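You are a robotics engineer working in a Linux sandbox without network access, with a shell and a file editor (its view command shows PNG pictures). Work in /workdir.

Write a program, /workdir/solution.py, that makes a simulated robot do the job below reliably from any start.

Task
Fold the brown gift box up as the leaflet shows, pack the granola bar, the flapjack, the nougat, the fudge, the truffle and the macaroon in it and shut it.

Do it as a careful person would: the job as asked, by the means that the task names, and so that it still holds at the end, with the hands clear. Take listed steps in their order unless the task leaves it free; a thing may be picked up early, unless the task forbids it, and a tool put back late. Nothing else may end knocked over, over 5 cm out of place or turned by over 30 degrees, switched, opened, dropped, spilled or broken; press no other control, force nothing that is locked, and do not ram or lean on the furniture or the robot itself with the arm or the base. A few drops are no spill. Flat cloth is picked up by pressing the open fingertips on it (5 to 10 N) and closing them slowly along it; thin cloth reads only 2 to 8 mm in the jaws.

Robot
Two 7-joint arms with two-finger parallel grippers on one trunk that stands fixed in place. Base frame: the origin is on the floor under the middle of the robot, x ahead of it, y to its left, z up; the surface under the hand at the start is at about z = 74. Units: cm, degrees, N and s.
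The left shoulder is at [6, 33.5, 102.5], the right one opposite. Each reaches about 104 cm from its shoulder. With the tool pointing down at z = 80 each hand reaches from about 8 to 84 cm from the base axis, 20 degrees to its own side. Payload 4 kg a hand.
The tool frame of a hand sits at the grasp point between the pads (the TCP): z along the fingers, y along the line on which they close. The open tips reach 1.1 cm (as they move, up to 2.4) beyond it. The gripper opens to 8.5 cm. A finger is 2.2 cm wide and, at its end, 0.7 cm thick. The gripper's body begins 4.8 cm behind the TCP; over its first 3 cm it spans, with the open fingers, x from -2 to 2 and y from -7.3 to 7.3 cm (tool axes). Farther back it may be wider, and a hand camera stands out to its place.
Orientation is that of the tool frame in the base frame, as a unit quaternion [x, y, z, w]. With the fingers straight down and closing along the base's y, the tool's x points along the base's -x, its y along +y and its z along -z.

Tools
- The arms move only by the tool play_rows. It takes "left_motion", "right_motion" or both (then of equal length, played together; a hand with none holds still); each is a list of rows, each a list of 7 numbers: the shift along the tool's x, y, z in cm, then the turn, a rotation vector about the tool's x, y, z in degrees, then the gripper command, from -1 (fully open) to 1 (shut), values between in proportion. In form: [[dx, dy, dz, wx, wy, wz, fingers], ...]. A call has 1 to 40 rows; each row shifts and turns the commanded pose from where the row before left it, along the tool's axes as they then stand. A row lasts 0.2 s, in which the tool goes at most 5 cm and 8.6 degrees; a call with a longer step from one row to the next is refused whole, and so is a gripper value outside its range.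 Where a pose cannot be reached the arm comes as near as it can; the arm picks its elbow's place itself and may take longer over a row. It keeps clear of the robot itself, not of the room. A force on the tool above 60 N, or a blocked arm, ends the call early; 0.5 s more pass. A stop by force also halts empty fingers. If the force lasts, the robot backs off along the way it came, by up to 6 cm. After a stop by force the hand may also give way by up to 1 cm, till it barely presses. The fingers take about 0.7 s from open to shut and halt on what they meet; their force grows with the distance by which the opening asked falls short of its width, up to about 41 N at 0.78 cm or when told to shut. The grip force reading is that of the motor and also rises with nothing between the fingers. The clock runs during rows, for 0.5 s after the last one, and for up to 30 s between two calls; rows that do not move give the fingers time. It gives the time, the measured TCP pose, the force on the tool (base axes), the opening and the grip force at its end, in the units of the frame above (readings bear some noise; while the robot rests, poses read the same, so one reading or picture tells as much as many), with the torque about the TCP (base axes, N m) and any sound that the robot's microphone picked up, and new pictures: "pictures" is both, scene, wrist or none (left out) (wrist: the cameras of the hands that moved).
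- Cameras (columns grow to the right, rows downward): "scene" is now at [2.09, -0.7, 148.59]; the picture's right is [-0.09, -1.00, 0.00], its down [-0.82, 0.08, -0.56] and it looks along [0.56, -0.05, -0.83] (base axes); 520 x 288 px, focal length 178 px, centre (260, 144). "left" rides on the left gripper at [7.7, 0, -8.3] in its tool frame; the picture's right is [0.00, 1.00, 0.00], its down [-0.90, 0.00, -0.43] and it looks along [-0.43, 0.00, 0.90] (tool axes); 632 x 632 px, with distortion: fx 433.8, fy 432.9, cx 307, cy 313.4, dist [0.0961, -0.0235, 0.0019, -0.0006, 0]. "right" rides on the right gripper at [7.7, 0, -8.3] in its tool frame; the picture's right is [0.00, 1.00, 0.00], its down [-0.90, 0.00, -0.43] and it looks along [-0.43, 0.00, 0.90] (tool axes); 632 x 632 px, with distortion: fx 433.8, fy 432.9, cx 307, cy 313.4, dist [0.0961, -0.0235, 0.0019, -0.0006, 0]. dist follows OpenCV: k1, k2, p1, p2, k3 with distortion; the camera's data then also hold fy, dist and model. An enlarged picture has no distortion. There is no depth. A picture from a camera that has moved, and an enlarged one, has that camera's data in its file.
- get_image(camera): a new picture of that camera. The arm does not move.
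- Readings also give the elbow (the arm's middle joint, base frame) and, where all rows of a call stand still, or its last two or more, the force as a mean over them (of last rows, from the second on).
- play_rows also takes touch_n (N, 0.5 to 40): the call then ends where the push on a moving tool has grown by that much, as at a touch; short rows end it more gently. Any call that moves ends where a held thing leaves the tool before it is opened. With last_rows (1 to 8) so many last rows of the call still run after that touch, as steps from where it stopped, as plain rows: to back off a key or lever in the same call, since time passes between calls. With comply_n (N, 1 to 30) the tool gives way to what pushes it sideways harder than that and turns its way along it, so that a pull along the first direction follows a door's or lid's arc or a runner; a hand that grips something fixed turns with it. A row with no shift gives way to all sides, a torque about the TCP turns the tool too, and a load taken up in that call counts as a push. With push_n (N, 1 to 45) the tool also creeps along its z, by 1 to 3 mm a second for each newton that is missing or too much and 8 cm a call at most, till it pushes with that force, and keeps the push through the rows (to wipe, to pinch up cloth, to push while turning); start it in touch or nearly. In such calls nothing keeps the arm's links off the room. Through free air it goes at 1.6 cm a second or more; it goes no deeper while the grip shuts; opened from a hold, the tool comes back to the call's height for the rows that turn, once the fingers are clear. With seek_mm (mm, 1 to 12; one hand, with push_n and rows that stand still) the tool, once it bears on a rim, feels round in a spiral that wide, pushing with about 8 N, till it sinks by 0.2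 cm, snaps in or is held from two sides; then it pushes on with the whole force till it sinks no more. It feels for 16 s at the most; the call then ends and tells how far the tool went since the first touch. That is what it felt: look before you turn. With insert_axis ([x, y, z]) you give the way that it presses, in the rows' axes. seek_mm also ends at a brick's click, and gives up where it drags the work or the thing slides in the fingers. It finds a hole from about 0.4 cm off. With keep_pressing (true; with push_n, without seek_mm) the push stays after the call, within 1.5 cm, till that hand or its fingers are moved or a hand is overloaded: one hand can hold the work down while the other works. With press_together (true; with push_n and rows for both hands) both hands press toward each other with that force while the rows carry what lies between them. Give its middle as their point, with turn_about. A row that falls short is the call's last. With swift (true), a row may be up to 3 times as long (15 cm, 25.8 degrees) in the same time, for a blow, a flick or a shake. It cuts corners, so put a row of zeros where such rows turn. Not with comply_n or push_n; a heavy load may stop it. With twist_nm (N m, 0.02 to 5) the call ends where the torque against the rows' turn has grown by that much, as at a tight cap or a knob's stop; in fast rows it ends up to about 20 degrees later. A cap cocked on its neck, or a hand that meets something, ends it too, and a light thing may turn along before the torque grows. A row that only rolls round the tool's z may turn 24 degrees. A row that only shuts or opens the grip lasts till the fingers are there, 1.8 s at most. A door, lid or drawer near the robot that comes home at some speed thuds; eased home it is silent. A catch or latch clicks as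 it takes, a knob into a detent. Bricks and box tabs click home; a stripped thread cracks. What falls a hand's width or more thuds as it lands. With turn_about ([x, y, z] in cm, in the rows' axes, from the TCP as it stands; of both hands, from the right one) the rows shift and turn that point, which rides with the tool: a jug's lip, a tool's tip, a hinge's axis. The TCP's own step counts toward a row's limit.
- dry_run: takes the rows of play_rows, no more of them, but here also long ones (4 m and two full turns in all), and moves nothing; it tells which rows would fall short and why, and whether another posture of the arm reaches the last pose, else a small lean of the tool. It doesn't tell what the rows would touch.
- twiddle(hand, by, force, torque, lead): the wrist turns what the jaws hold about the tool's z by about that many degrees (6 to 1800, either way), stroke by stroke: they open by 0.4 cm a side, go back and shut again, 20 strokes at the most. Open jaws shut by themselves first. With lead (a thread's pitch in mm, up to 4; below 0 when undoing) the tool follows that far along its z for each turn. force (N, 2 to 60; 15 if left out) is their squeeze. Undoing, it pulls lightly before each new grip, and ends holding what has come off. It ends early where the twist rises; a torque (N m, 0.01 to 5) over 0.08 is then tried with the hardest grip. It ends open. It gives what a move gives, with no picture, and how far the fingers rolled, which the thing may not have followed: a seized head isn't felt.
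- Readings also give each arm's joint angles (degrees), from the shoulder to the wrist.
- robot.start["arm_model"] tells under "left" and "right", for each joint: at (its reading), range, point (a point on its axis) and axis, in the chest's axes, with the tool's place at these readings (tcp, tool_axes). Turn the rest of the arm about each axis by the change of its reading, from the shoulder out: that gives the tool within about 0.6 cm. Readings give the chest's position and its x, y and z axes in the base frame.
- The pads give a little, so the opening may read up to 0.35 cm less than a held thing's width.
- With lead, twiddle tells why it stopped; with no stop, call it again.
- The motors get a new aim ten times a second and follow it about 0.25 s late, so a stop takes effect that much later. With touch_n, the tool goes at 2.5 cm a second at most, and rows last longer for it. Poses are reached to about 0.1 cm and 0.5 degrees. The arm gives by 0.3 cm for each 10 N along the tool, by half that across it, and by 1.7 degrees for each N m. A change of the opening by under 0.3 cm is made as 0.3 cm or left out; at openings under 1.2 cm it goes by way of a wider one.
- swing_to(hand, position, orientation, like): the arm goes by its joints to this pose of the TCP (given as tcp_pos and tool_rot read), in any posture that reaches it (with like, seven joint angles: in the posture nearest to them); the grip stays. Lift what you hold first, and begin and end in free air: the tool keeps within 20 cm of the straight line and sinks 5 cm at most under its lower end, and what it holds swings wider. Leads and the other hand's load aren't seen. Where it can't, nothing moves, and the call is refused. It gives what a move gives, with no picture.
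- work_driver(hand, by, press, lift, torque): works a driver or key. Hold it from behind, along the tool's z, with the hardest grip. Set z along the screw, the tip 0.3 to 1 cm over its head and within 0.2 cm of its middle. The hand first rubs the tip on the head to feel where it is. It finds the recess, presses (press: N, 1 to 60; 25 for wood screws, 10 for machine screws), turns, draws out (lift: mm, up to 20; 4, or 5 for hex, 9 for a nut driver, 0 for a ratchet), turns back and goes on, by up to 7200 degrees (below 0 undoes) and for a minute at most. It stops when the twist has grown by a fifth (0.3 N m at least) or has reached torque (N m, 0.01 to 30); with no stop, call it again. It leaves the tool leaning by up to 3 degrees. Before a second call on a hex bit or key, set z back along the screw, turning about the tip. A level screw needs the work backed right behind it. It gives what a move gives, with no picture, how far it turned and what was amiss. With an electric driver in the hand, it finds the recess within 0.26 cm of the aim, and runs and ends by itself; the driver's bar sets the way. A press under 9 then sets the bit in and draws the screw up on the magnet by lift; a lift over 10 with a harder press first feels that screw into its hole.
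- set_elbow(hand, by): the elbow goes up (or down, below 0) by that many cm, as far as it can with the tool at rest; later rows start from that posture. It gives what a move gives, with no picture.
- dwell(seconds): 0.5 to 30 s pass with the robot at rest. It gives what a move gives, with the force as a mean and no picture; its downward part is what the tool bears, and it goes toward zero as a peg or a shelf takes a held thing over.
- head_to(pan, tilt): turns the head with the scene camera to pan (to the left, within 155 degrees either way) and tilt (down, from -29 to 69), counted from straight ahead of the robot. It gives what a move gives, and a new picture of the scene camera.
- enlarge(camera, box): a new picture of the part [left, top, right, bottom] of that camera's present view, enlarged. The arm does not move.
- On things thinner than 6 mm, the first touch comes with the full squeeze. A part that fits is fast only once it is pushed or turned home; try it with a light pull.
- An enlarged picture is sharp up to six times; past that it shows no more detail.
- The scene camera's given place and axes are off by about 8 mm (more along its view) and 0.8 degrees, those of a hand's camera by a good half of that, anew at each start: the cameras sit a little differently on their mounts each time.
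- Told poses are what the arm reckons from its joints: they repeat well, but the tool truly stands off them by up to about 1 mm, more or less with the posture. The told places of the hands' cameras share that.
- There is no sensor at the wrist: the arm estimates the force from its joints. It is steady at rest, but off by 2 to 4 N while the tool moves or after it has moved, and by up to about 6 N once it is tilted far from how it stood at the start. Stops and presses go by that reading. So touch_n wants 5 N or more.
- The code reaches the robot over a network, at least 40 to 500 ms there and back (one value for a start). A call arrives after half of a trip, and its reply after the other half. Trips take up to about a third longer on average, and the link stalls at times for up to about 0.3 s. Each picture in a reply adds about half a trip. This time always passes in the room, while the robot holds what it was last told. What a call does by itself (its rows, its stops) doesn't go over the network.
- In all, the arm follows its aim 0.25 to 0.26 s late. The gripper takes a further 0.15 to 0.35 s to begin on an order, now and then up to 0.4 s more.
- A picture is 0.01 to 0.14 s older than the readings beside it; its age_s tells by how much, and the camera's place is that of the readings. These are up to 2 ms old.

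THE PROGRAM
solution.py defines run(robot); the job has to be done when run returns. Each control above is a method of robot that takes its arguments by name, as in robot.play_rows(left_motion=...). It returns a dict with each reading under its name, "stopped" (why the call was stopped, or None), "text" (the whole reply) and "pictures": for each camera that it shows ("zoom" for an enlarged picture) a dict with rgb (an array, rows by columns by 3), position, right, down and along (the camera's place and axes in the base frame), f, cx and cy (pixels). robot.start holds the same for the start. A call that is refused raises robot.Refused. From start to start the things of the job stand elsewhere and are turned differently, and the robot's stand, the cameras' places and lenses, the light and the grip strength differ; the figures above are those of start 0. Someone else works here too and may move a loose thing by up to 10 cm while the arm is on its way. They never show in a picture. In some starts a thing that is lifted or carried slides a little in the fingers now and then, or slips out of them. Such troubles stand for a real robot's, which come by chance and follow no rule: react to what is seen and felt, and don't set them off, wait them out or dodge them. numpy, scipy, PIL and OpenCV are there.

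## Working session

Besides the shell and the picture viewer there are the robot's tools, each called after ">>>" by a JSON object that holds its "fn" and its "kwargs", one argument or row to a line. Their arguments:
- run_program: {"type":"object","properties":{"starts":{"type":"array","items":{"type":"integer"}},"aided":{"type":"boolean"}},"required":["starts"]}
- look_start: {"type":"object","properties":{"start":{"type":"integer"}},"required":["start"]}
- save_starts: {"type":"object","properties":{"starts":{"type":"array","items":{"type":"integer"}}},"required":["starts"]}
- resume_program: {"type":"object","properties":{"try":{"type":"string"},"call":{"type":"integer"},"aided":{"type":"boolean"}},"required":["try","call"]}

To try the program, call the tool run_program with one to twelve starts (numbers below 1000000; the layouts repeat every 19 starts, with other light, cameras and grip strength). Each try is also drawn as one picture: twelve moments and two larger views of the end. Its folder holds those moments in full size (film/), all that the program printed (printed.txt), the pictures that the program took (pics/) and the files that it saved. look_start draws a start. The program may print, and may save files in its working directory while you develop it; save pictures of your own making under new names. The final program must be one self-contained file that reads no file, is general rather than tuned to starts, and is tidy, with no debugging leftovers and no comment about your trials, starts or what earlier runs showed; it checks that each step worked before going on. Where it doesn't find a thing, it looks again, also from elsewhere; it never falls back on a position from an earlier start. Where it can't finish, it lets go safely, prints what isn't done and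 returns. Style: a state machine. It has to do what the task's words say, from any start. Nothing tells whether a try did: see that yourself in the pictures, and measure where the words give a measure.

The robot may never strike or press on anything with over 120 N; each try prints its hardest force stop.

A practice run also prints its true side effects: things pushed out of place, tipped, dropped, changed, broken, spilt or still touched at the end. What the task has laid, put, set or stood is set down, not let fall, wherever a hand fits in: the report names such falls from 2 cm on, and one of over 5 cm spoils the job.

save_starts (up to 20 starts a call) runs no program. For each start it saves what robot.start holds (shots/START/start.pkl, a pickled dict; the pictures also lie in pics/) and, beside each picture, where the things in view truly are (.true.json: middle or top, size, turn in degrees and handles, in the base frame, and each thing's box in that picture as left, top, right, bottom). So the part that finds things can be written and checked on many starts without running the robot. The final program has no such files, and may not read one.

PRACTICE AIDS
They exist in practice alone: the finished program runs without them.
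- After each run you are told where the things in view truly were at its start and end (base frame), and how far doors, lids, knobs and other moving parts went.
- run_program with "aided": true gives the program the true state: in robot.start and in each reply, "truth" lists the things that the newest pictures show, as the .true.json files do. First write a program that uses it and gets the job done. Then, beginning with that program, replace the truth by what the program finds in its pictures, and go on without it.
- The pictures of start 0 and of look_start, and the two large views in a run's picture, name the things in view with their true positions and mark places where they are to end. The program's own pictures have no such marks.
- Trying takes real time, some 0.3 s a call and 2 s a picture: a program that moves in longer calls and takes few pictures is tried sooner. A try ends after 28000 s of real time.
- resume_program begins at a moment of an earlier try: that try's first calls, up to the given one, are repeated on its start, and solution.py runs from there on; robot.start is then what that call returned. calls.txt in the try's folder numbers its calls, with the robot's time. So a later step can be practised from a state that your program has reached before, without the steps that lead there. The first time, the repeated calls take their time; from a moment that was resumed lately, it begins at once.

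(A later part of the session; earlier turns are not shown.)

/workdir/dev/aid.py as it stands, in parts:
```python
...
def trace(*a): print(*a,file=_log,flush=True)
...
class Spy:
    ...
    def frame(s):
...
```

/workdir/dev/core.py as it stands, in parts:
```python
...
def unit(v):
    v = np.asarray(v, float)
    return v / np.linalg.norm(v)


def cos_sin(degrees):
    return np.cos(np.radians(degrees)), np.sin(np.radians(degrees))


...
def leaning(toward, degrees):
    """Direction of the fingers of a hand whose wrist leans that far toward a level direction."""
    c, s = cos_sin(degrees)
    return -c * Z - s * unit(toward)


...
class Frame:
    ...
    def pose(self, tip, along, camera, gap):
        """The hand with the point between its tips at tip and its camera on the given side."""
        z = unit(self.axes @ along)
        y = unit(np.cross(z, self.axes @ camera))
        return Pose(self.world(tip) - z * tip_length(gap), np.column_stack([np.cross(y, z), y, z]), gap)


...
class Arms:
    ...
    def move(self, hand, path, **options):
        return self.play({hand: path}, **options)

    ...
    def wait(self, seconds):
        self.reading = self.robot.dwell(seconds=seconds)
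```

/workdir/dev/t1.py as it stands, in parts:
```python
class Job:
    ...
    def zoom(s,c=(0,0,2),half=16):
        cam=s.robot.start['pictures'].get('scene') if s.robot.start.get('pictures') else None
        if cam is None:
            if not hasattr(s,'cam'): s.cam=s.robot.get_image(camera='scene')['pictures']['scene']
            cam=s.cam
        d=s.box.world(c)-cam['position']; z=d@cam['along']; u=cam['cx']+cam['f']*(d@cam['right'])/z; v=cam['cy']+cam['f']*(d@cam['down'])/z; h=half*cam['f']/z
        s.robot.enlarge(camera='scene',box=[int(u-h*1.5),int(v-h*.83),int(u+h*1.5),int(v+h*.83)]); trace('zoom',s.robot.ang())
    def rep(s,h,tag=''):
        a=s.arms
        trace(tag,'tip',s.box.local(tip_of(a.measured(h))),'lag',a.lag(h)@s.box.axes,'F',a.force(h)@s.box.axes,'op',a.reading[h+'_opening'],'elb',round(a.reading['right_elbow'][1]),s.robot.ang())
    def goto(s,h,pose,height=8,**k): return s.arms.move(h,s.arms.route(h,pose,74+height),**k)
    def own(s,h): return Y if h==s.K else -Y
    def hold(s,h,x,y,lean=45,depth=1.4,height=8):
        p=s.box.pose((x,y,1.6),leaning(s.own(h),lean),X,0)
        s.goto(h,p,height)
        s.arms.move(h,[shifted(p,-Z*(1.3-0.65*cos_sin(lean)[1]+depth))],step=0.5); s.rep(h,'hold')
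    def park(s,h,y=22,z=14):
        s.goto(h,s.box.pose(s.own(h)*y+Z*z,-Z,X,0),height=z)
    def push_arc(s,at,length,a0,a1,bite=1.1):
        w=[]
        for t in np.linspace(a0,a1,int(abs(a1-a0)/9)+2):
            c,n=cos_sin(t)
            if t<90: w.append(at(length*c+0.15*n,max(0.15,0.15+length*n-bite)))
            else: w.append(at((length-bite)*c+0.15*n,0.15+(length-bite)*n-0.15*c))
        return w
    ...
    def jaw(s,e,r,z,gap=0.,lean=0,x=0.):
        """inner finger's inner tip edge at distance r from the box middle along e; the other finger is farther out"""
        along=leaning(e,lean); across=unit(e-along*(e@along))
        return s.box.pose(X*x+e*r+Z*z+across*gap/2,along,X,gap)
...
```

>>> {"fn": "resume_program", "kwargs": {
  "try": "021_start9",
  "call": 56,
  "aided": true
}}

```text
start 9: the program ran to its end; ended at 196 s after 13 calls; force stops 0; side effects: gift box is still touched; picture: runs/022_start9/film.png
truly, at the start (base frame, cm): brown gift box middle [39.9, -2.8, 74.1], turned 2.0 degrees; granola bar middle [65.5, 21.9, 74.8], turned 134.0 degrees; brown gift box inside top [39.9, -2.6, 74.3], turned 2.0 degrees; flapjack middle [58.9, 7.9, 74.9], turned 7.0 degrees; nougat middle [57.1, -19.9, 75.0], turned 150.0 degrees; fudge middle [67.4, -6.0, 75.0], turned 7.0 degrees; truffle middle [64.5, -23.3, 75.1], turned 149.0 degrees; macaroon middle [60.0, -6.2, 75.1], turned 59.0 degrees; brown gift box back wall middle [39.6, 7.8, 74.1], turned to -0.0 degrees (shut 90.0, open 0.0); brown gift box lid middle [39.3, 17.8, 74.1], turned to 0.0 degrees (shut 90.0, open 0.0); brown gift box right lid wing middle [49.3, 18.4, 74.1], turned to 0.0 degrees (shut 90.0, open 0.0); brown gift box right back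 ear middle [50.6, 8.0, 74.1], turned to 0.0 degrees (shut 90.0, open 0.0); brown gift box inner wall middle [40.3, -18.8, 74.1], turned to 0.0 degrees (shut 90.0, open 0.0); brown gift box wall top middle [40.3, -16.1, 74.1], turned to -0.0 degrees (shut 90.0, open 0.0); brown gift box lid flap middle [39.0, 27.4, 74.1], turned to 0.0 degrees (shut 90.0, open 0.0); brown gift box left lid wing middle [29.2, 17.9, 74.1], turned to 0.0 degrees (shut 90.0, open 0.0)
truly, at the end (base frame, cm): brown gift box middle [39.9, -3.6, 74.1], turned 2.0 degrees; granola bar middle [65.5, 21.9, 74.8], turned 134.0 degrees; brown gift box inside top [39.9, -3.5, 74.3], turned 2.0 degrees; flapjack middle [58.9, 7.9, 74.9], turned 7.0 degrees; nougat middle [57.1, -19.9, 75.0], turned 150.0 degrees; fudge middle [67.4, -6.0, 75.0], turned 7.0 degrees; truffle middle [64.5, -23.3, 75.1], turned 149.0 degrees; macaroon middle [60.0, -6.2, 75.1], turned 59.0 degrees; brown gift box back wall middle [39.5, 6.9, 74.2], turned to 0.1 degrees (shut 90.0, open 0.0); brown gift box left back ear middle [33.6, 4.1, 76.6], turned to 88.5 degrees (shut 90.0, open 0.0); brown gift box right back ear middle [45.6, 4.5, 76.6], turned to 87.3 degrees (shut 90.0, open 0.0); brown gift box wall top middle [40.2, -11.5, 79.1], turned to 72.9 degrees (shut 90.0, open 0.0); brown gift box left side middle [31.2, -3.9, 76.6], turned to 88.5 degrees (shut 90.0, open 0.0); brown gift box right side middle [48.6, -3.3, 76.6], turned to 88.5 degrees (shut 90.0, open 0.0); brown gift box inner wall middle [40.2, -11.1, 76.8], turned to 105.9 degrees (shut 90.0, open 0.0); brown gift box front wall middle [40.2, -11.8, 76.6], turned to 89.7 degrees (shut 90.0, open 0.0)
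truly, parts that move: brown gift box back wall turns from 90 (shut) to 0 (open) degrees: -0 at the start, -0 to 0.1 on the way, 0.1 at the end; brown gift box lid turns from 90 (shut) to 0 (open) degrees: 0 at the start, 0 to 0 on the way, -0 at the end; brown gift box right lid wing turns from 90 (shut) to 0 (open) degrees: 0 at the start, 0 to 0 on the way, 0 at the end; brown gift box right back ear turns from 90 (shut) to 0 (open) degrees: 0 at the start, -27.9 to 150.1 on the way, 87.3 at the end; brown gift box inner wall turns from 90 (shut) to 0 (open) degrees: 0 at the start, 0 to 109.3 on the way, 105.9 at the end; brown gift box wall top turns from 90 (shut) to 0 (open) degrees: -0 at the start, -0 to 77.4 on the way, 72.9 at the end; brown gift box lid flap turns from 90 (shut) to 0 (open) degrees: 0 at the start, 0 to 0 on the way, 0 at the end; brown gift box left lid wing turns from 90 (shut) to 0 (open) degrees: 0 at the start, 0 to 0 on the way, 0 at the end
```

```bash
cd /workdir && dev/pr 220 | sed 's/ op .* #/ #/'; d=$(ls -d runs/* | tail -1); dev/mont 2 1 $d/pics/*zoom.png
```

```text
== /workdir/runs/022_start9
roll tip [-0.12 -5.78  1.38] lag [-0.13  0.69 -0.12] F [ 1.66  8.25 -2.7 ] #1 t=177 fw=89 iw=95 lbe=88 lfe=90 rbe=87 rfe=90 wt=75 box [39.9, -3.0, 74.1] 2.0 0
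roll tip [-0.15 -5.95  1.72] lag [-0.17  0.53 -0.08] F [ 0.59  6.08 -2.1 ] #2 t=179 fw=89 iw=98 lbe=88 lfe=90 rbe=87 rfe=90 wt=73 box [39.9, -3.0, 74.1] 2.0 0
roll tip [-0.17 -6.    1.84] lag [-0.19  0.77 -0.16] F [ 0.31  9.8  -3.2 ] #3 t=180 fw=89 iw=99 lbe=88 lfe=90 rbe=87 rfe=90 wt=73 box [39.9, -3.0, 74.1] 2.0 0
roll tip [-0.18 -6.19  1.99] lag [-0.2   0.97 -0.01] F [ 0.32 13.5  -2.6 ] #4 t=182 fw=89 iw=102 lbe=88 lfe=90 rbe=87 rfe=90 wt=71 box [39.9, -3.2, 74.1] 2.0 0
roll tip [-0.17 -6.49  2.01] lag [-0.19  1.07  0.01] F [ 0.19 15.5  -2.4 ] #5 t=183 fw=90 iw=108 lbe=88 lfe=90 rbe=87 rfe=90 wt=70 box [39.9, -3.3, 74.1] 2.0 0
roll tip [-0.2  -6.65  2.05] lag [-0.21  1.31  0.05] F [ 0.29 18.9  -2.8 ] #6 t=185 fw=90 iw=109 lbe=88 lfe=90 rbe=87 rfe=90 wt=69 box [39.9, -3.4, 74.1] 2.0 0
roll tip [-0.16 -6.75  2.05] lag [-0.18  1.61  0.25] F [-0.87 23.34  2.2 ] #7 t=186 fw=90 iw=109 lbe=88 lfe=90 rbe=87 rfe=90 wt=70 box [39.9, -3.5, 74.1] 2.0 0
roll tip [-0.13 -6.89  2.05] lag [-0.16  1.87  0.45] F [-2.26 26.88  5.5 ] #8 t=188 fw=90 iw=109 lbe=88 lfe=90 rbe=87 rfe=90 wt=70 box [39.9, -3.7, 74.1] 2.0 0
roll tip [-0.12 -7.03  2.06] lag [-0.14  2.13  0.66] F [-1.82 31.07  8.4 ] #9 t=189 fw=90 iw=108 lbe=88 lfe=90 rbe=87 rfe=90 wt=71 box [39.9, -3.8, 74.1] 2.0 0
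zoom #11 t=189 fw=90 iw=107 lbe=88 lfe=90 rbe=87 rfe=90 wt=72 box [39.9, -3.8, 74.1] 2.0 0
open tip [-0.16 -4.5  11.02] lag [-0.16  0.    0.02] F [-0.51 -0.38 -1.3 ] #12 t=195 fw=90 iw=106 lbe=88 ls=88 rbe=87 rs=88 wt=73 box [39.9, -3.6, 74.1] 2.0 0
zoom #13 t=195 fw=90 iw=106 lbe=88 ls=88 rbe=87 rs=88 wt=73 box [39.9, -3.6, 74.1] 2.0 0
```

View /workdir/tmp/a.png

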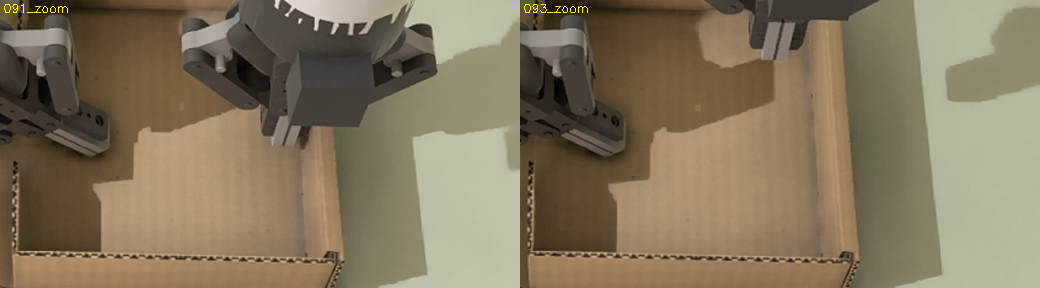

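```bash
cd /workdir
cat > dev/e10.py <<'E'
def run(robot):
    s=Job(robot); a=s.arms; h=s.F
    s.goto(h,s.jaw(-Y,7.1,6),7)
    for z in (5.1,4.8,4.5,4.2,3.9):
        a.move(h,[s.jaw(-Y,7.1,z)],step=.3,rest=1); s.rep(h,'top')
    a.wait(6)
    a.move(h,[s.jaw(-Y,7.1,8)],rest=4); s.rep(h,'open'); s.zoom((0,-6,3),9)
    trace(a.reading['text'][-600:])
E
dev/mk dev/e10.py
```

```text
(no output)
```

>>> {"fn": "resume_program", "kwargs": {
  "try": "022_start9",
  "call": 68,
  "aided": true
}}

```text
start 9: the program ran to its end; ended at 214 s after 10 calls; force stops 0; side effects: gift box is still touched; picture: runs/023_start9/film.png
truly, at the start (base frame, cm): brown gift box middle [39.9, -2.8, 74.1], turned 2.0 degrees; granola bar middle [65.5, 21.9, 74.8], turned 134.0 degrees; brown gift box inside top [39.9, -2.6, 74.3], turned 2.0 degrees; flapjack middle [58.9, 7.9, 74.9], turned 7.0 degrees; nougat middle [57.1, -19.9, 75.0], turned 150.0 degrees; fudge middle [67.4, -6.0, 75.0], turned 7.0 degrees; truffle middle [64.5, -23.3, 75.1], turned 149.0 degrees; macaroon middle [60.0, -6.2, 75.1], turned 59.0 degrees; brown gift box back wall middle [39.6, 7.8, 74.1], turned to -0.0 degrees (shut 90.0, open 0.0); brown gift box lid middle [39.3, 17.8, 74.1], turned to 0.0 degrees (shut 90.0, open 0.0); brown gift box right lid wing middle [49.3, 18.4, 74.1], turned to 0.0 degrees (shut 90.0, open 0.0); brown gift box right back ear middle [50.6, 8.0, 74.1], turned to 0.0 degrees (shut 90.0, open 0.0); brown gift box inner wall middle [40.3, -18.8, 74.1], turned to 0.0 degrees (shut 90.0, open 0.0); brown gift box wall top middle [40.3, -16.1, 74.1], turned to -0.0 degrees (shut 90.0, open 0.0); brown gift box lid flap middle [39.0,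 27.4, 74.1], turned to 0.0 degrees (shut 90.0, open 0.0); brown gift box left lid wing middle [29.2, 17.9, 74.1], turned to 0.0 degrees (shut 90.0, open 0.0)
truly, at the end (base frame, cm): brown gift box middle [39.9, -3.6, 74.1], turned 2.0 degrees; granola bar middle [65.5, 21.9, 74.8], turned 134.0 degrees; brown gift box inside top [39.9, -3.4, 74.3], turned 2.0 degrees; flapjack middle [58.9, 7.9, 74.9], turned 7.0 degrees; fudge middle [67.4, -6.0, 75.0], turned 7.0 degrees; macaroon middle [60.0, -6.2, 75.1], turned 59.0 degrees; brown gift box wall top middle [40.2, -11.4, 79.0], turned to 80.5 degrees (shut 90.0, open 0.0); brown gift box back wall middle [39.5, 7.0, 74.2], turned to 0.1 degrees (shut 90.0, open 0.0); brown gift box left back ear middle [33.6, 4.1, 76.6], turned to 88.4 degrees (shut 90.0, open 0.0); brown gift box right back ear middle [45.6, 4.6, 76.6], turned to 87.3 degrees (shut 90.0, open 0.0); brown gift box inner wall middle [40.2, -11.0, 76.7], turned to 98.5 degrees (shut 90.0, open 0.0); brown gift box front wall middle [40.2, -11.8, 76.6], turned to 89.5 degrees (shut 90.0, open 0.0); brown gift box left front ear middle [34.4, -11.6, 76.6], turned to 89.6 degrees (shut 90.0, open 0.0); brown gift box right front ear middle [46.0, -11.2, 76.6], turned to 89.6 degrees (shut 90.0, open 0.0); brown gift box left side middle [31.2, -3.9, 76.6], turned to 88.7 degrees (shut 90.0, open 0.0); brown gift box right side middle [48.6, -3.3, 76.6], turned to 88.7 degrees (shut 90.0, open 0.0)
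truly, parts that move: brown gift box back wall turns from 90 (shut) to 0 (open) degrees: -0 at the start, -0 to 0.1 on the way, 0.1 at the end; brown gift box lid turns from 90 (shut) to 0 (open) degrees: 0 at the start, -0.1 to 0 on the way, -0.1 at the end; brown gift box right lid wing turns from 90 (shut) to 0 (open) degrees: 0 at the start, 0 to 0 on the way, 0 at the end; brown gift box right back ear turns from 90 (shut) to 0 (open) degrees: 0 at the start, 0 to 87.3 on the way, 87.3 at the end; brown gift box inner wall turns from 90 (shut) to 0 (open) degrees: 0 at the start, 0 to 109.3 on the way, 98.5 at the end; brown gift box wall top turns from 90 (shut) to 0 (open) degrees: -0 at the start, -0 to 80.5 on the way, 80.5 at the end; brown gift box lid flap turns from 90 (shut) to 0 (open) degrees: 0 at the start, 0 to 0 on the way, 0 at the end; brown gift box left lid wing turns from 90 (shut) to 0 (open) degrees: 0 at the start, 0 to 0 on the way, -0 at the end
```

```bash
cd /workdir && dev/pr 220 | sed 's/ op .* #/ #/'
```

```text
== /workdir/runs/023_start9
top tip [ 0.08 -7.11  5.15] lag [ 0.07 -0.01  0.05] F [-0.41 -0.39  0.3 ] #2 t=199 fw=90 iw=106 ls=88 rbe=87 rfe=90 rs=88 wt=73 box [39.9, -3.6, 74.1] 2.0 0
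top tip [ 0.07 -7.    5.03] lag [0.05 0.1  0.23] F [-0.55  1.32  3.  ] #3 t=200 fw=90 iw=106 ls=88 rbe=87 rfe=90 rs=88 wt=73 box [39.9, -3.6, 74.1] 2.0 0
top tip [ 0.05 -6.83  4.71] lag [0.06 0.26 0.21] F [-0.43  1.92  2.2 ] #4 t=201 fw=90 iw=106 ls=88 rbe=87 rfe=90 rs=88 wt=73 box [39.9, -3.6, 74.1] 2.0 0
top tip [ 0.06 -6.78  4.65] lag [0.06 0.31 0.45] F [-1.51  2.46  7.3 ] #5 t=203 fw=90 iw=104 ls=88 rbe=87 rfe=90 rs=88 wt=75 box [39.9, -3.6, 74.1] 2.0 0
top tip [ 0.05 -6.76  4.6 ] lag [0.05 0.34 0.7 ] F [-3.01  2.51 12.8 ] #6 t=204 fw=90 iw=99 ls=89 rbe=87 rfe=90 rs=89 wt=80 box [39.9, -3.6, 74.1] 2.0 0
   TEXT 7 heard: click, click
open tip [-0.02 -7.07  7.97] lag [-0.01  0.03 -0.03] F [-0.04 -1.   -1.3 ] #8 t=213 fw=90 iw=98 ls=89 rbe=87 rfe=90 rs=89 wt=80 box [39.9, -3.6, 74.1] 2.0 0
zoom #10 t=213 fw=90 iw=98 lfe=90 ls=89 rbe=87 rfe=90 rs=89 wt=80 box [39.9, -3.6, 74.1] 2.0 0
4.9, -23.3, -7.5, 19.9]
left_elbow: [42.31, 47.99, 117.6]
right_tcp_pos: [40.14, -10.7, 84.37]
right_tool_rot: [1.0, 0.017, -0.002, 0.0]
right_wrist_force: [0.0, -1.0, -1.3]
right_mean force: [-0.01, -1.04, -0.78]
right_moment: [0.14, 0.05, -0.24]
right_opening: 0.0
right_finger_force: 18.6
right_joint angles: [28.0, 29.5, -6.6, 110.1, 4.7, 40.8, -35.5]
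right_elbow: [24.49, -23.8, 139.1]
right joints allow a turn about the tool's z of: [210.0, -270.0]
chest position: [-0.05, -0.02, 102.46]
chest axes: [[1.0, 0.0, 0.0004], [0.0, 1.0, 0.0002], [-0.0004, -0.0002, 1.0]]
head pan, tilt: [4.0, 58.8]
```

```bash
cd /workdir
cat >> dev/t1.py <<'E'
    def ratchet(s,h,hinge,out,L,cam,press=.63,up=.9):
        a=s.arms; e=np.cross(Z,out)
        def two(ra,za,rb,zb,lean=0):
            pa=hinge+out*ra+Z*za-e*2.65; pb=hinge+out*rb+Z*zb+e*2.65; u=unit(pb-pa)
            d=leaning(out,lean); along=unit(d-u*(u@d)); n=np.cross(u,along); n*=np.sign(n@out)
            return s.box.pose((pa+pb)/2+n*1.1,along,n*cam,4.)
        s.goto(h,two(L+.8,1.2,L+1.4,1.2),7)
        a.move(h,[two(L+.8,-.2,L+1.4,-.2),two(L-.45,-.2,L+.15,-.2)],step=.4,rest=1); s.rep(h,'edge')
        lag=a.lag(h)@s.box.axes; hinge=hinge+out*(lag@out-.38); z=lag[2]-.2; R=L-press
        a.move(h,[two(R,z-.1,R+.6,z-.1),two(R-.07,z+up,R+.53,z+.15),two(R-.07,z+up,R-.07,z+.15),two(R+.45,z+up,R-.15,z+.15),two(R+.45,z+.15,R-.15,z+.15)],step=.2,rest=1); s.rep(h,'B in')
        return lambda r,zz,lean=0: two(r,z+zz,r,z+zz,lean)
    def crease(s,h,hinge,out,L,cam,T,wait=6,lean=0):
        a=s.arms; at=s.ratchet(h,hinge,out,L,cam)
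        w=[at(L*cos_sin(t)[0]-np.interp(t,[25,50],[.7,.3]),L*cos_sin(t)[1]-.7) for t in (16,20,25,30,36,43,50)]
        at2=lambda r,z: at(r,z,lean)
        a.move(h,w+s.push_arc(at2,L,60,T,bite=.9)); a.wait(wait); s.rep(h,'over')
        a.move(h,s.push_arc(at2,L,T,60,bite=.9)[::2]+[at(2.6,L+1)]); s.rep(h,'rest')
    def lid_parts(s,W,T):
        s.park('right',0,10); s.park('left',15,10); s.box=s.robot.frame()
        s.hold('left',0,21.9+3.5*s.own('left')[1],lean=45)
        for sg in (1,-1):
            s.box=s.robot.frame(); s.crease('right',X*sg*8.2+Y*21.9,X*sg,4.,sg,W)
        s.goto('right',s.box.pose((0,8,10),-Z,X,0),10); s.park('left',34,10)
        s.hold('right',0,17,lean=0,depth=1.3); s.box=s.robot.frame()
        s.crease('left',Y*28.26,Y,4.,1,T,lean=15)
    def back_up(s):
        a=s.arms; h=s.K; L=20.26
        s.hold('right',0,0,lean=0,depth=1.3); s.box=s.robot.frame()
        at=s.ratchet(h,Y*8.15,Y,L,1,press=.5,up=1.1)
        a.move(h,[at(L*cos_sin(t)[0]-np.interp(t,[25,50],[.5,.2]),L*cos_sin(t)[1]-np.interp(t,[40,80],[.9,1.6]),np.interp(t,[40,80],[0,15])) for t in np.linspace(4,88,26)],rest=3); s.rep(h,'back up')
        return at
E
cat > dev/e10.py <<'E'
def run(robot):
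    s=Job(robot); a=s.arms
    s.lid_parts(156,150); s.zoom((0,14,3),14)
    at=s.back_up(); s.zoom((0,6,6),14)
    s.park('right',18,10)
    for t in (15,30,40,50,60,70,80,86,90,93,96):
        c,n=cos_sin(t)
        a.move('left',[at(-13.7*n+.15*c,4.95+13.7*c+.15*n,15)],step=1,rest=1); s.rep('left','shut')
        if t in (50,80): s.zoom((0,0,5),12)
    a.wait(8); s.zoom((0,0,5),12)
    a.move('left',[at(-13.7,9,15)],step=1,rest=3); s.rep('left','off'); s.park('left',18,22); a.wait(8); s.zoom((0,0,5),12)
E
dev/mk dev/e10.py
```

```text
(no output)
```

>>> {"fn": "resume_program", "kwargs": {
  "try": "023_start9",
  "call": 76,
  "aided": true
}}

```text
start 9: the program ran to its end; ended at 372 s after 55 calls; force stops 0; side effects: none; picture: runs/024_start9/film.png
truly, at the start (base frame, cm): brown gift box middle [39.9, -2.8, 74.1], turned 2.0 degrees; granola bar middle [65.5, 21.9, 74.8], turned 134.0 degrees; brown gift box inside top [39.9, -2.6, 74.3], turned 2.0 degrees; flapjack middle [58.9, 7.9, 74.9], turned 7.0 degrees; nougat middle [57.1, -19.9, 75.0], turned 150.0 degrees; fudge middle [67.4, -6.0, 75.0], turned 7.0 degrees; truffle middle [64.5, -23.3, 75.1], turned 149.0 degrees; macaroon middle [60.0, -6.2, 75.1], turned 59.0 degrees; brown gift box back wall middle [39.6, 7.8, 74.1], turned to -0.0 degrees (shut 90.0, open 0.0); brown gift box lid middle [39.3, 17.8, 74.1], turned to 0.0 degrees (shut 90.0, open 0.0); brown gift box right lid wing middle [49.3, 18.4, 74.1], turned to 0.0 degrees (shut 90.0, open 0.0); brown gift box right back ear middle [50.6, 8.0, 74.1], turned to 0.0 degrees (shut 90.0, open 0.0); brown gift box inner wall middle [40.3, -18.8, 74.1], turned to 0.0 degrees (shut 90.0, open 0.0);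 brown gift box wall top middle [40.3, -16.1, 74.1], turned to -0.0 degrees (shut 90.0, open 0.0); brown gift box lid flap middle [39.0, 27.4, 74.1], turned to 0.0 degrees (shut 90.0, open 0.0); brown gift box left lid wing middle [29.2, 17.9, 74.1], turned to 0.0 degrees (shut 90.0, open 0.0)
truly, at the end (base frame, cm): brown gift box middle [40.8, -16.1, 74.1], turned 3.0 degrees; brown gift box inside top [40.8, -15.9, 74.3], turned 3.0 degrees; flapjack middle [58.9, 7.9, 74.9], turned 7.0 degrees; nougat middle [57.1, -19.9, 75.0], turned 150.0 degrees; fudge middle [67.4, -6.0, 75.0], turned 7.0 degrees; truffle middle [64.5, -23.3, 75.1], turned 149.0 degrees; macaroon middle [60.0, -6.2, 75.1], turned 59.0 degrees; brown gift box wall top middle [41.2, -23.9, 79.0], turned to 80.5 degrees (shut 90.0, open 0.0); brown gift box inner wall middle [41.2, -23.6, 76.7], turned to 98.5 degrees (shut 90.0, open 0.0); brown gift box front wall middle [41.2, -24.3, 76.6], turned to 89.5 degrees (shut 90.0, open 0.0); brown gift box left front ear middle [35.4, -24.2, 76.6], turned to 89.6 degrees (shut 90.0, open 0.0); brown gift box right front ear middle [46.9, -23.6, 76.6], turned to 89.6 degrees (shut 90.0, open 0.0); brown gift box lid flap middle [39.5, 8.3, 86.1], turned to 87.6 degrees (shut 90.0, open 0.0); brown gift box left side middle [32.1, -16.5, 76.6], turned to 88.7 degrees (shut 90.0, open 0.0); brown gift box right side middle [49.5, -15.6, 76.6], turned to 88.7 degrees (shut 90.0, open 0.0); brown gift box left back ear middle [34.4, -8.5, 76.6], turned to 88.1 degrees (shut 90.0, open 0.0)
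truly, parts that move: brown gift box back wall turns from 90 (shut) to 0 (open) degrees: -0 at the start, -0 to 76.4 on the way, 27.2 at the end; brown gift box lid turns from 90 (shut) to 0 (open) degrees: 0 at the start, 0 to 17.2 on the way, 4.8 at the end; brown gift box right lid wing turns from 90 (shut) to 0 (open) degrees: 0 at the start, 0 to 0.1 on the way, 0.1 at the end; brown gift box right back ear turns from 90 (shut) to 0 (open) degrees: 0 at the start, 0 to 87.3 on the way, 87.3 at the end; brown gift box inner wall turns from 90 (shut) to 0 (open) degrees: 0 at the start, 0 to 105.9 on the way, 98.5 at the end; brown gift box wall top turns from 90 (shut) to 0 (open) degrees: -0 at the start, -0 to 80.5 on the way, 80.5 at the end; brown gift box lid flap turns from 90 (shut) to 0 (open) degrees: 0 at the start, 0 to 148.2 on the way, 87.6 at the end; brown gift box left lid wing turns from 90 (shut) to 0 (open) degrees: 0 at the start, 0 to 151.7 on the way, 89.5 at the end
```

```bash
cd /workdir && dev/pr 240 | sed 's/ op .* #/ #/'; d=$(ls -d runs/* | tail -1); dev/mont 2 1 $d/pics/*zoom.png
```

```text
== /workdir/runs/024_start9
STOP None ['left'] [(array([-0.02,  0.49, -1.21]), [34.6, 27.4, 2.7, 111.6, -0.9, 42.2, -34.3], [22.19, 22.48, 139.8])]
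hold tip [ 0.12 25.48  0.6 ] lag [0.12 0.08 1.23] F [ 1.25  6.36 34.3 ] #4 t=222 fw=90 iw=98 lfe=90 ls=89 rs=89 wt=80 box [39.9, -3.1, 74.1] 2.0 0
edge tip [13.55 21.77  0.01] lag [ 0.38 -0.03  0.21] F [ 5.56 -1.02 -0.7 ] #6 t=228 iw=98 ls=89 rbe=87 rfe=90 rs=89 box [39.9, -3.1, 74.2] 2.0 0
B in tip [12.87 22.06  0.36] lag [0.06 0.04 0.2 ] F [-0.33 -0.79 -0.6 ] #7 t=232 iw=98 ls=89 rbe=87 rfe=90 rs=89 box [39.8, -3.2, 74.2] 2.0 0
over tip [ 6.53 21.89  1.75] lag [-0.01 -0.02  0.19] F [-0.57 -1.88 -0.3 ] #9 t=244 iw=98 ls=89 rbe=87 rfe=90 rs=89 box [39.8, -3.2, 74.1] 2.0 0
rest tip [11.92 21.81  5.08] lag [ 0.02 -0.09  0.07] F [-0.82 -0.37 -1.3 ] #10 t=246 iw=98 ls=89 rbe=87 rfe=90 rs=89 box [39.8, -3.2, 74.1] 2.0 0
edge tip [-13.49  22.04  -0.  ] lag [-0.33  0.01  0.2 ] F [-6.59 -2.47  4.1 ] #12 t=251 iw=98 lfe=90 ls=89 rbe=87 rs=89 box [39.8, -3.2, 74.2] 2.0 0
B in tip [-13.41  21.68   0.09] lag [-0.62 -0.09 -0.06] F [-8.84 -0.89 -1.9 ] #13 t=255 iw=98 lfe=90 llw=8 ls=89 rbe=87 rs=89 box [39.8, -3.2, 74.2] 2.0 0
over tip [-6.37 21.87  1.82] lag [ 0.11 -0.03  0.27] F [-3.23 -0.69  3.  ] #15 t=267 iw=98 lfe=90 llw=152 ls=89 rbe=87 rs=89 box [39.8, -3.2, 74.2] 2.0 0
rest tip [-11.87  21.92   5.19] lag [-0.02  0.01  0.19] F [-1.15 -1.36 -0.9 ] #16 t=269 iw=98 lfe=90 llw=90 ls=89 rbe=87 rs=89 box [39.8, -3.2, 74.2] 2.0 0
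hold tip [ 0.06 17.04  0.2 ] lag [0.06 0.02 1.2 ] F [-3.9  -5.67 16.9 ] #20 t=279 iw=98 llw=90 ls=89 rbe=87 rs=89 wt=80 box [39.9, -3.1, 74.2] 2.0 0
edge tip [ 0.27 33.61  0.04] lag [0.14 0.39 0.24] F [0.98 9.97 7.2 ] #22 t=285 iw=98 llw=90 ls=89 rbe=87 rs=89 wt=80 box [39.9, -3.1, 74.2] 2.0 0
B in tip [-0.13 33.37  0.13] lag [-0.01  0.46 -0.06] F [-0.9  10.34 -2.3 ] #23 t=289 iw=98 llw=90 ls=89 lf=11 rbe=87 rs=89 wt=80 box [40.1, -3.3, 74.2] 3.0 0
over tip [ 0.13 26.66  1.64] lag [ 0.11 -0.07  0.06] F [ 0.49 -0.22  2.4 ] #25 t=301 iw=98 llw=90 ls=89 lf=148 rbe=87 rs=89 wt=80 box [40.1, -3.3, 74.2] 3.0 0
rest tip [ 0.05 31.99  5.04] lag [0.04 0.02 0.  ] F [ 0.32  0.59 -1.  ] #26 t=303 iw=98 llw=90 ls=89 lf=87 rbe=87 rs=89 wt=80 box [40.1, -3.2, 74.2] 3.0 0
zoom #28 t=303 iw=98 lbe=88 llw=90 ls=89 lf=87 rbe=87 rs=89 box [40.1, -3.2, 74.2] 3.0 0
hold tip [0.09 0.03 0.19] lag [0.09 0.02 1.19] F [-4.13 -3.24 20.2 ] #30 t=309 fw=90 iw=98 lbe=88 lfe=90 ls=89 lf=87 rbe=87 rfe=90 rs=89 wt=80 box [40.1, -3.2, 74.1] 3.0 0
edge tip [ 0.28 29.74  0.05] lag [0.16 0.37 0.25] F [2.2 8.3 6.1] #32 t=313 fw=90 iw=98 lbe=88 lfe=90 ls=89 lf=94 rbe=87 rs=89 wt=80 box [40.1, -3.2, 74.1] 3.0 0
B in tip [-0.17 29.59  0.13] lag [-0.03  0.42 -0.07] F [-1.19  8.57  0.6 ] #33 t=317 fw=90 iw=98 lbe=88 lfe=90 ls=89 l=3 lf=98 rbe=87 rs=89 wt=80 box [40.1, -3.3, 74.1] 3.0 0
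back up tip [-0.    9.62 18.34] lag [-0.01 -0.11 -0.07] F [ 1.28  1.54 -1.4 ] #34 t=324 bw=76 fw=90 iw=98 lbe=88 lfe=90 ls=89 l=17 lf=88 rs=89 wt=80 box [40.1, -3.3, 74.1] 3.0 0
zoom #35 t=324 bw=76 fw=90 iw=98 lbe=88 lfe=90 ls=89 l=17 lf=88 rs=89 wt=80 box [40.1, -3.3, 74.1] 3.0 0
shut tip [-0.02  5.73 17.82] lag [-0.02 -0.09 -0.16] F [-0.51  1.83 -1.5 ] #37 t=329 fw=90 iw=98 lfe=90 llw=90 ls=89 l=5 lf=88 rfe=90 rs=89 wt=80 box [40.8, -16.1, 74.1] 3.0 0
shut tip [ 0.05  2.32 16.51] lag [ 0.04 -0.18 -0.14] F [0.24 0.79 0.5 ] #38 t=331 fw=90 iw=98 lfe=90 llw=90 ls=89 l=5 lf=88 rfe=90 rs=89 wt=80 box [40.8, -16.1, 74.1] 3.0 0
shut tip [ 0.03  0.37 15.15] lag [ 0.03 -0.16 -0.15] F [-0.99  0.25  0.2 ] #39 t=332 fw=90 iw=98 lfe=90 llw=90 ls=89 l=5 lf=88 rfe=90 rs=89 wt=80 box [40.8, -16.1, 74.1] 3.0 0
shut tip [ 0.02 -1.31 13.51] lag [ 0.02 -0.13 -0.12] F [0.34 0.78 0.3 ] #40 t=334 fw=90 iw=98 lfe=90 llw=90 ls=89 l=5 lf=88 rfe=90 rs=89 wt=80 box [40.8, -16.1, 74.1] 3.0 0
zoom #41 t=334 fw=90 iw=98 lfe=90 llw=90 ls=89 l=5 lf=88 rfe=90 rs=89 wt=80 box [40.8, -16.1, 74.1] 3.0 0
shut tip [-0.01 -2.7  11.53] lag [-0.01 -0.13 -0.16] F [-0.58  0.43  0.6 ] #42 t=336 bw=27 fw=90 iw=98 lbe=88 lfe=90 llw=90 l=5 rbe=87 rfe=90 wt=80 box [40.8, -16.1, 74.1] 3.0 0
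shut tip [-0.07 -3.76  9.37] lag [-0.07 -0.16 -0.17] F [ 1.07  1.45 -1.7 ] #43 t=338 bw=27 fw=90 iw=98 lbe=88 lfe=90 llw=90 l=5 rbe=87 rfe=90 wt=80 box [40.8, -16.1, 74.1] 3.0 0
shut tip [-0.01 -4.29  7.05] lag [-0.02 -0.05 -0.19] F [-0.74  1.24 -1.7 ] #44 t=340 bw=27 fw=90 iw=98 lbe=88 lfe=90 llw=90 l=5 rbe=87 rfe=90 wt=80 box [40.8, -16.1, 74.1] 3.0 0
zoom #45 t=340 bw=27 fw=90 iw=98 lbe=88 lfe=90 llw=90 l=5 rbe=87 rfe=90 wt=80 box [40.8, -16.1, 74.1] 3.0 0
shut tip [ 0.   -4.59  5.65] lag [-0.   -0.15 -0.17] F [ 0.26 -0.81 -2.2 ] #46 t=342 bw=27 fw=90 iw=98 lbe=88 lfe=90 llw=90 l=5 rbe=87 rfe=90 wt=80 box [40.8, -16.1, 74.1] 3.0 0
shut tip [ 0.   -4.6   4.71] lag [-0.   -0.11 -0.15] F [-0.21 -0.19 -1.2 ] #47 t=343 bw=27 fw=90 iw=98 lbe=88 lfe=90 llw=90 l=5 rbe=87 rfe=90 wt=80 box [40.8, -16.1, 74.1] 3.0 0
shut tip [-0.01 -4.59  4.02] lag [-0.01 -0.13 -0.12] F [ 0.4   1.98 -0.9 ] #48 t=345 bw=27 fw=90 iw=98 lbe=88 lfe=90 llw=90 l=5 rbe=87 rfe=90 wt=80 box [40.8, -16.1, 74.1] 3.0 0
shut tip [-0.02 -4.51  3.23] lag [-0.02 -0.09 -0.2 ] F [2.01 0.2  0.2 ] #49 t=346 bw=27 fw=90 iw=98 lbe=88 lfe=90 llw=90 l=5 rbe=87 rfe=90 wt=80 box [40.8, -16.1, 74.1] 3.0 0
zoom #51 t=355 bw=27 fw=90 iw=98 lbe=88 lfe=90 llw=90 l=5 rbe=87 rfe=90 wt=80 box [40.8, -16.1, 74.1] 3.0 0
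off tip [-0.03 -4.57  8.63] lag [-0.03 -0.09 -0.13] F [-0.9   2.15 -2.7 ] #52 t=358 bw=27 fw=90 iw=98 lbe=88 lfe=90 llw=90 l=5 rbe=87 rfe=90 wt=80 box [40.8, -16.1, 74.1] 3.0 0
zoom #55 t=371 fw=90 iw=98 lbe=88 lfe=90 ls=89 lf=88 rbe=87 rfe=90 rs=89 wt=80 box [40.8, -16.1, 74.1] 3.0 0
```

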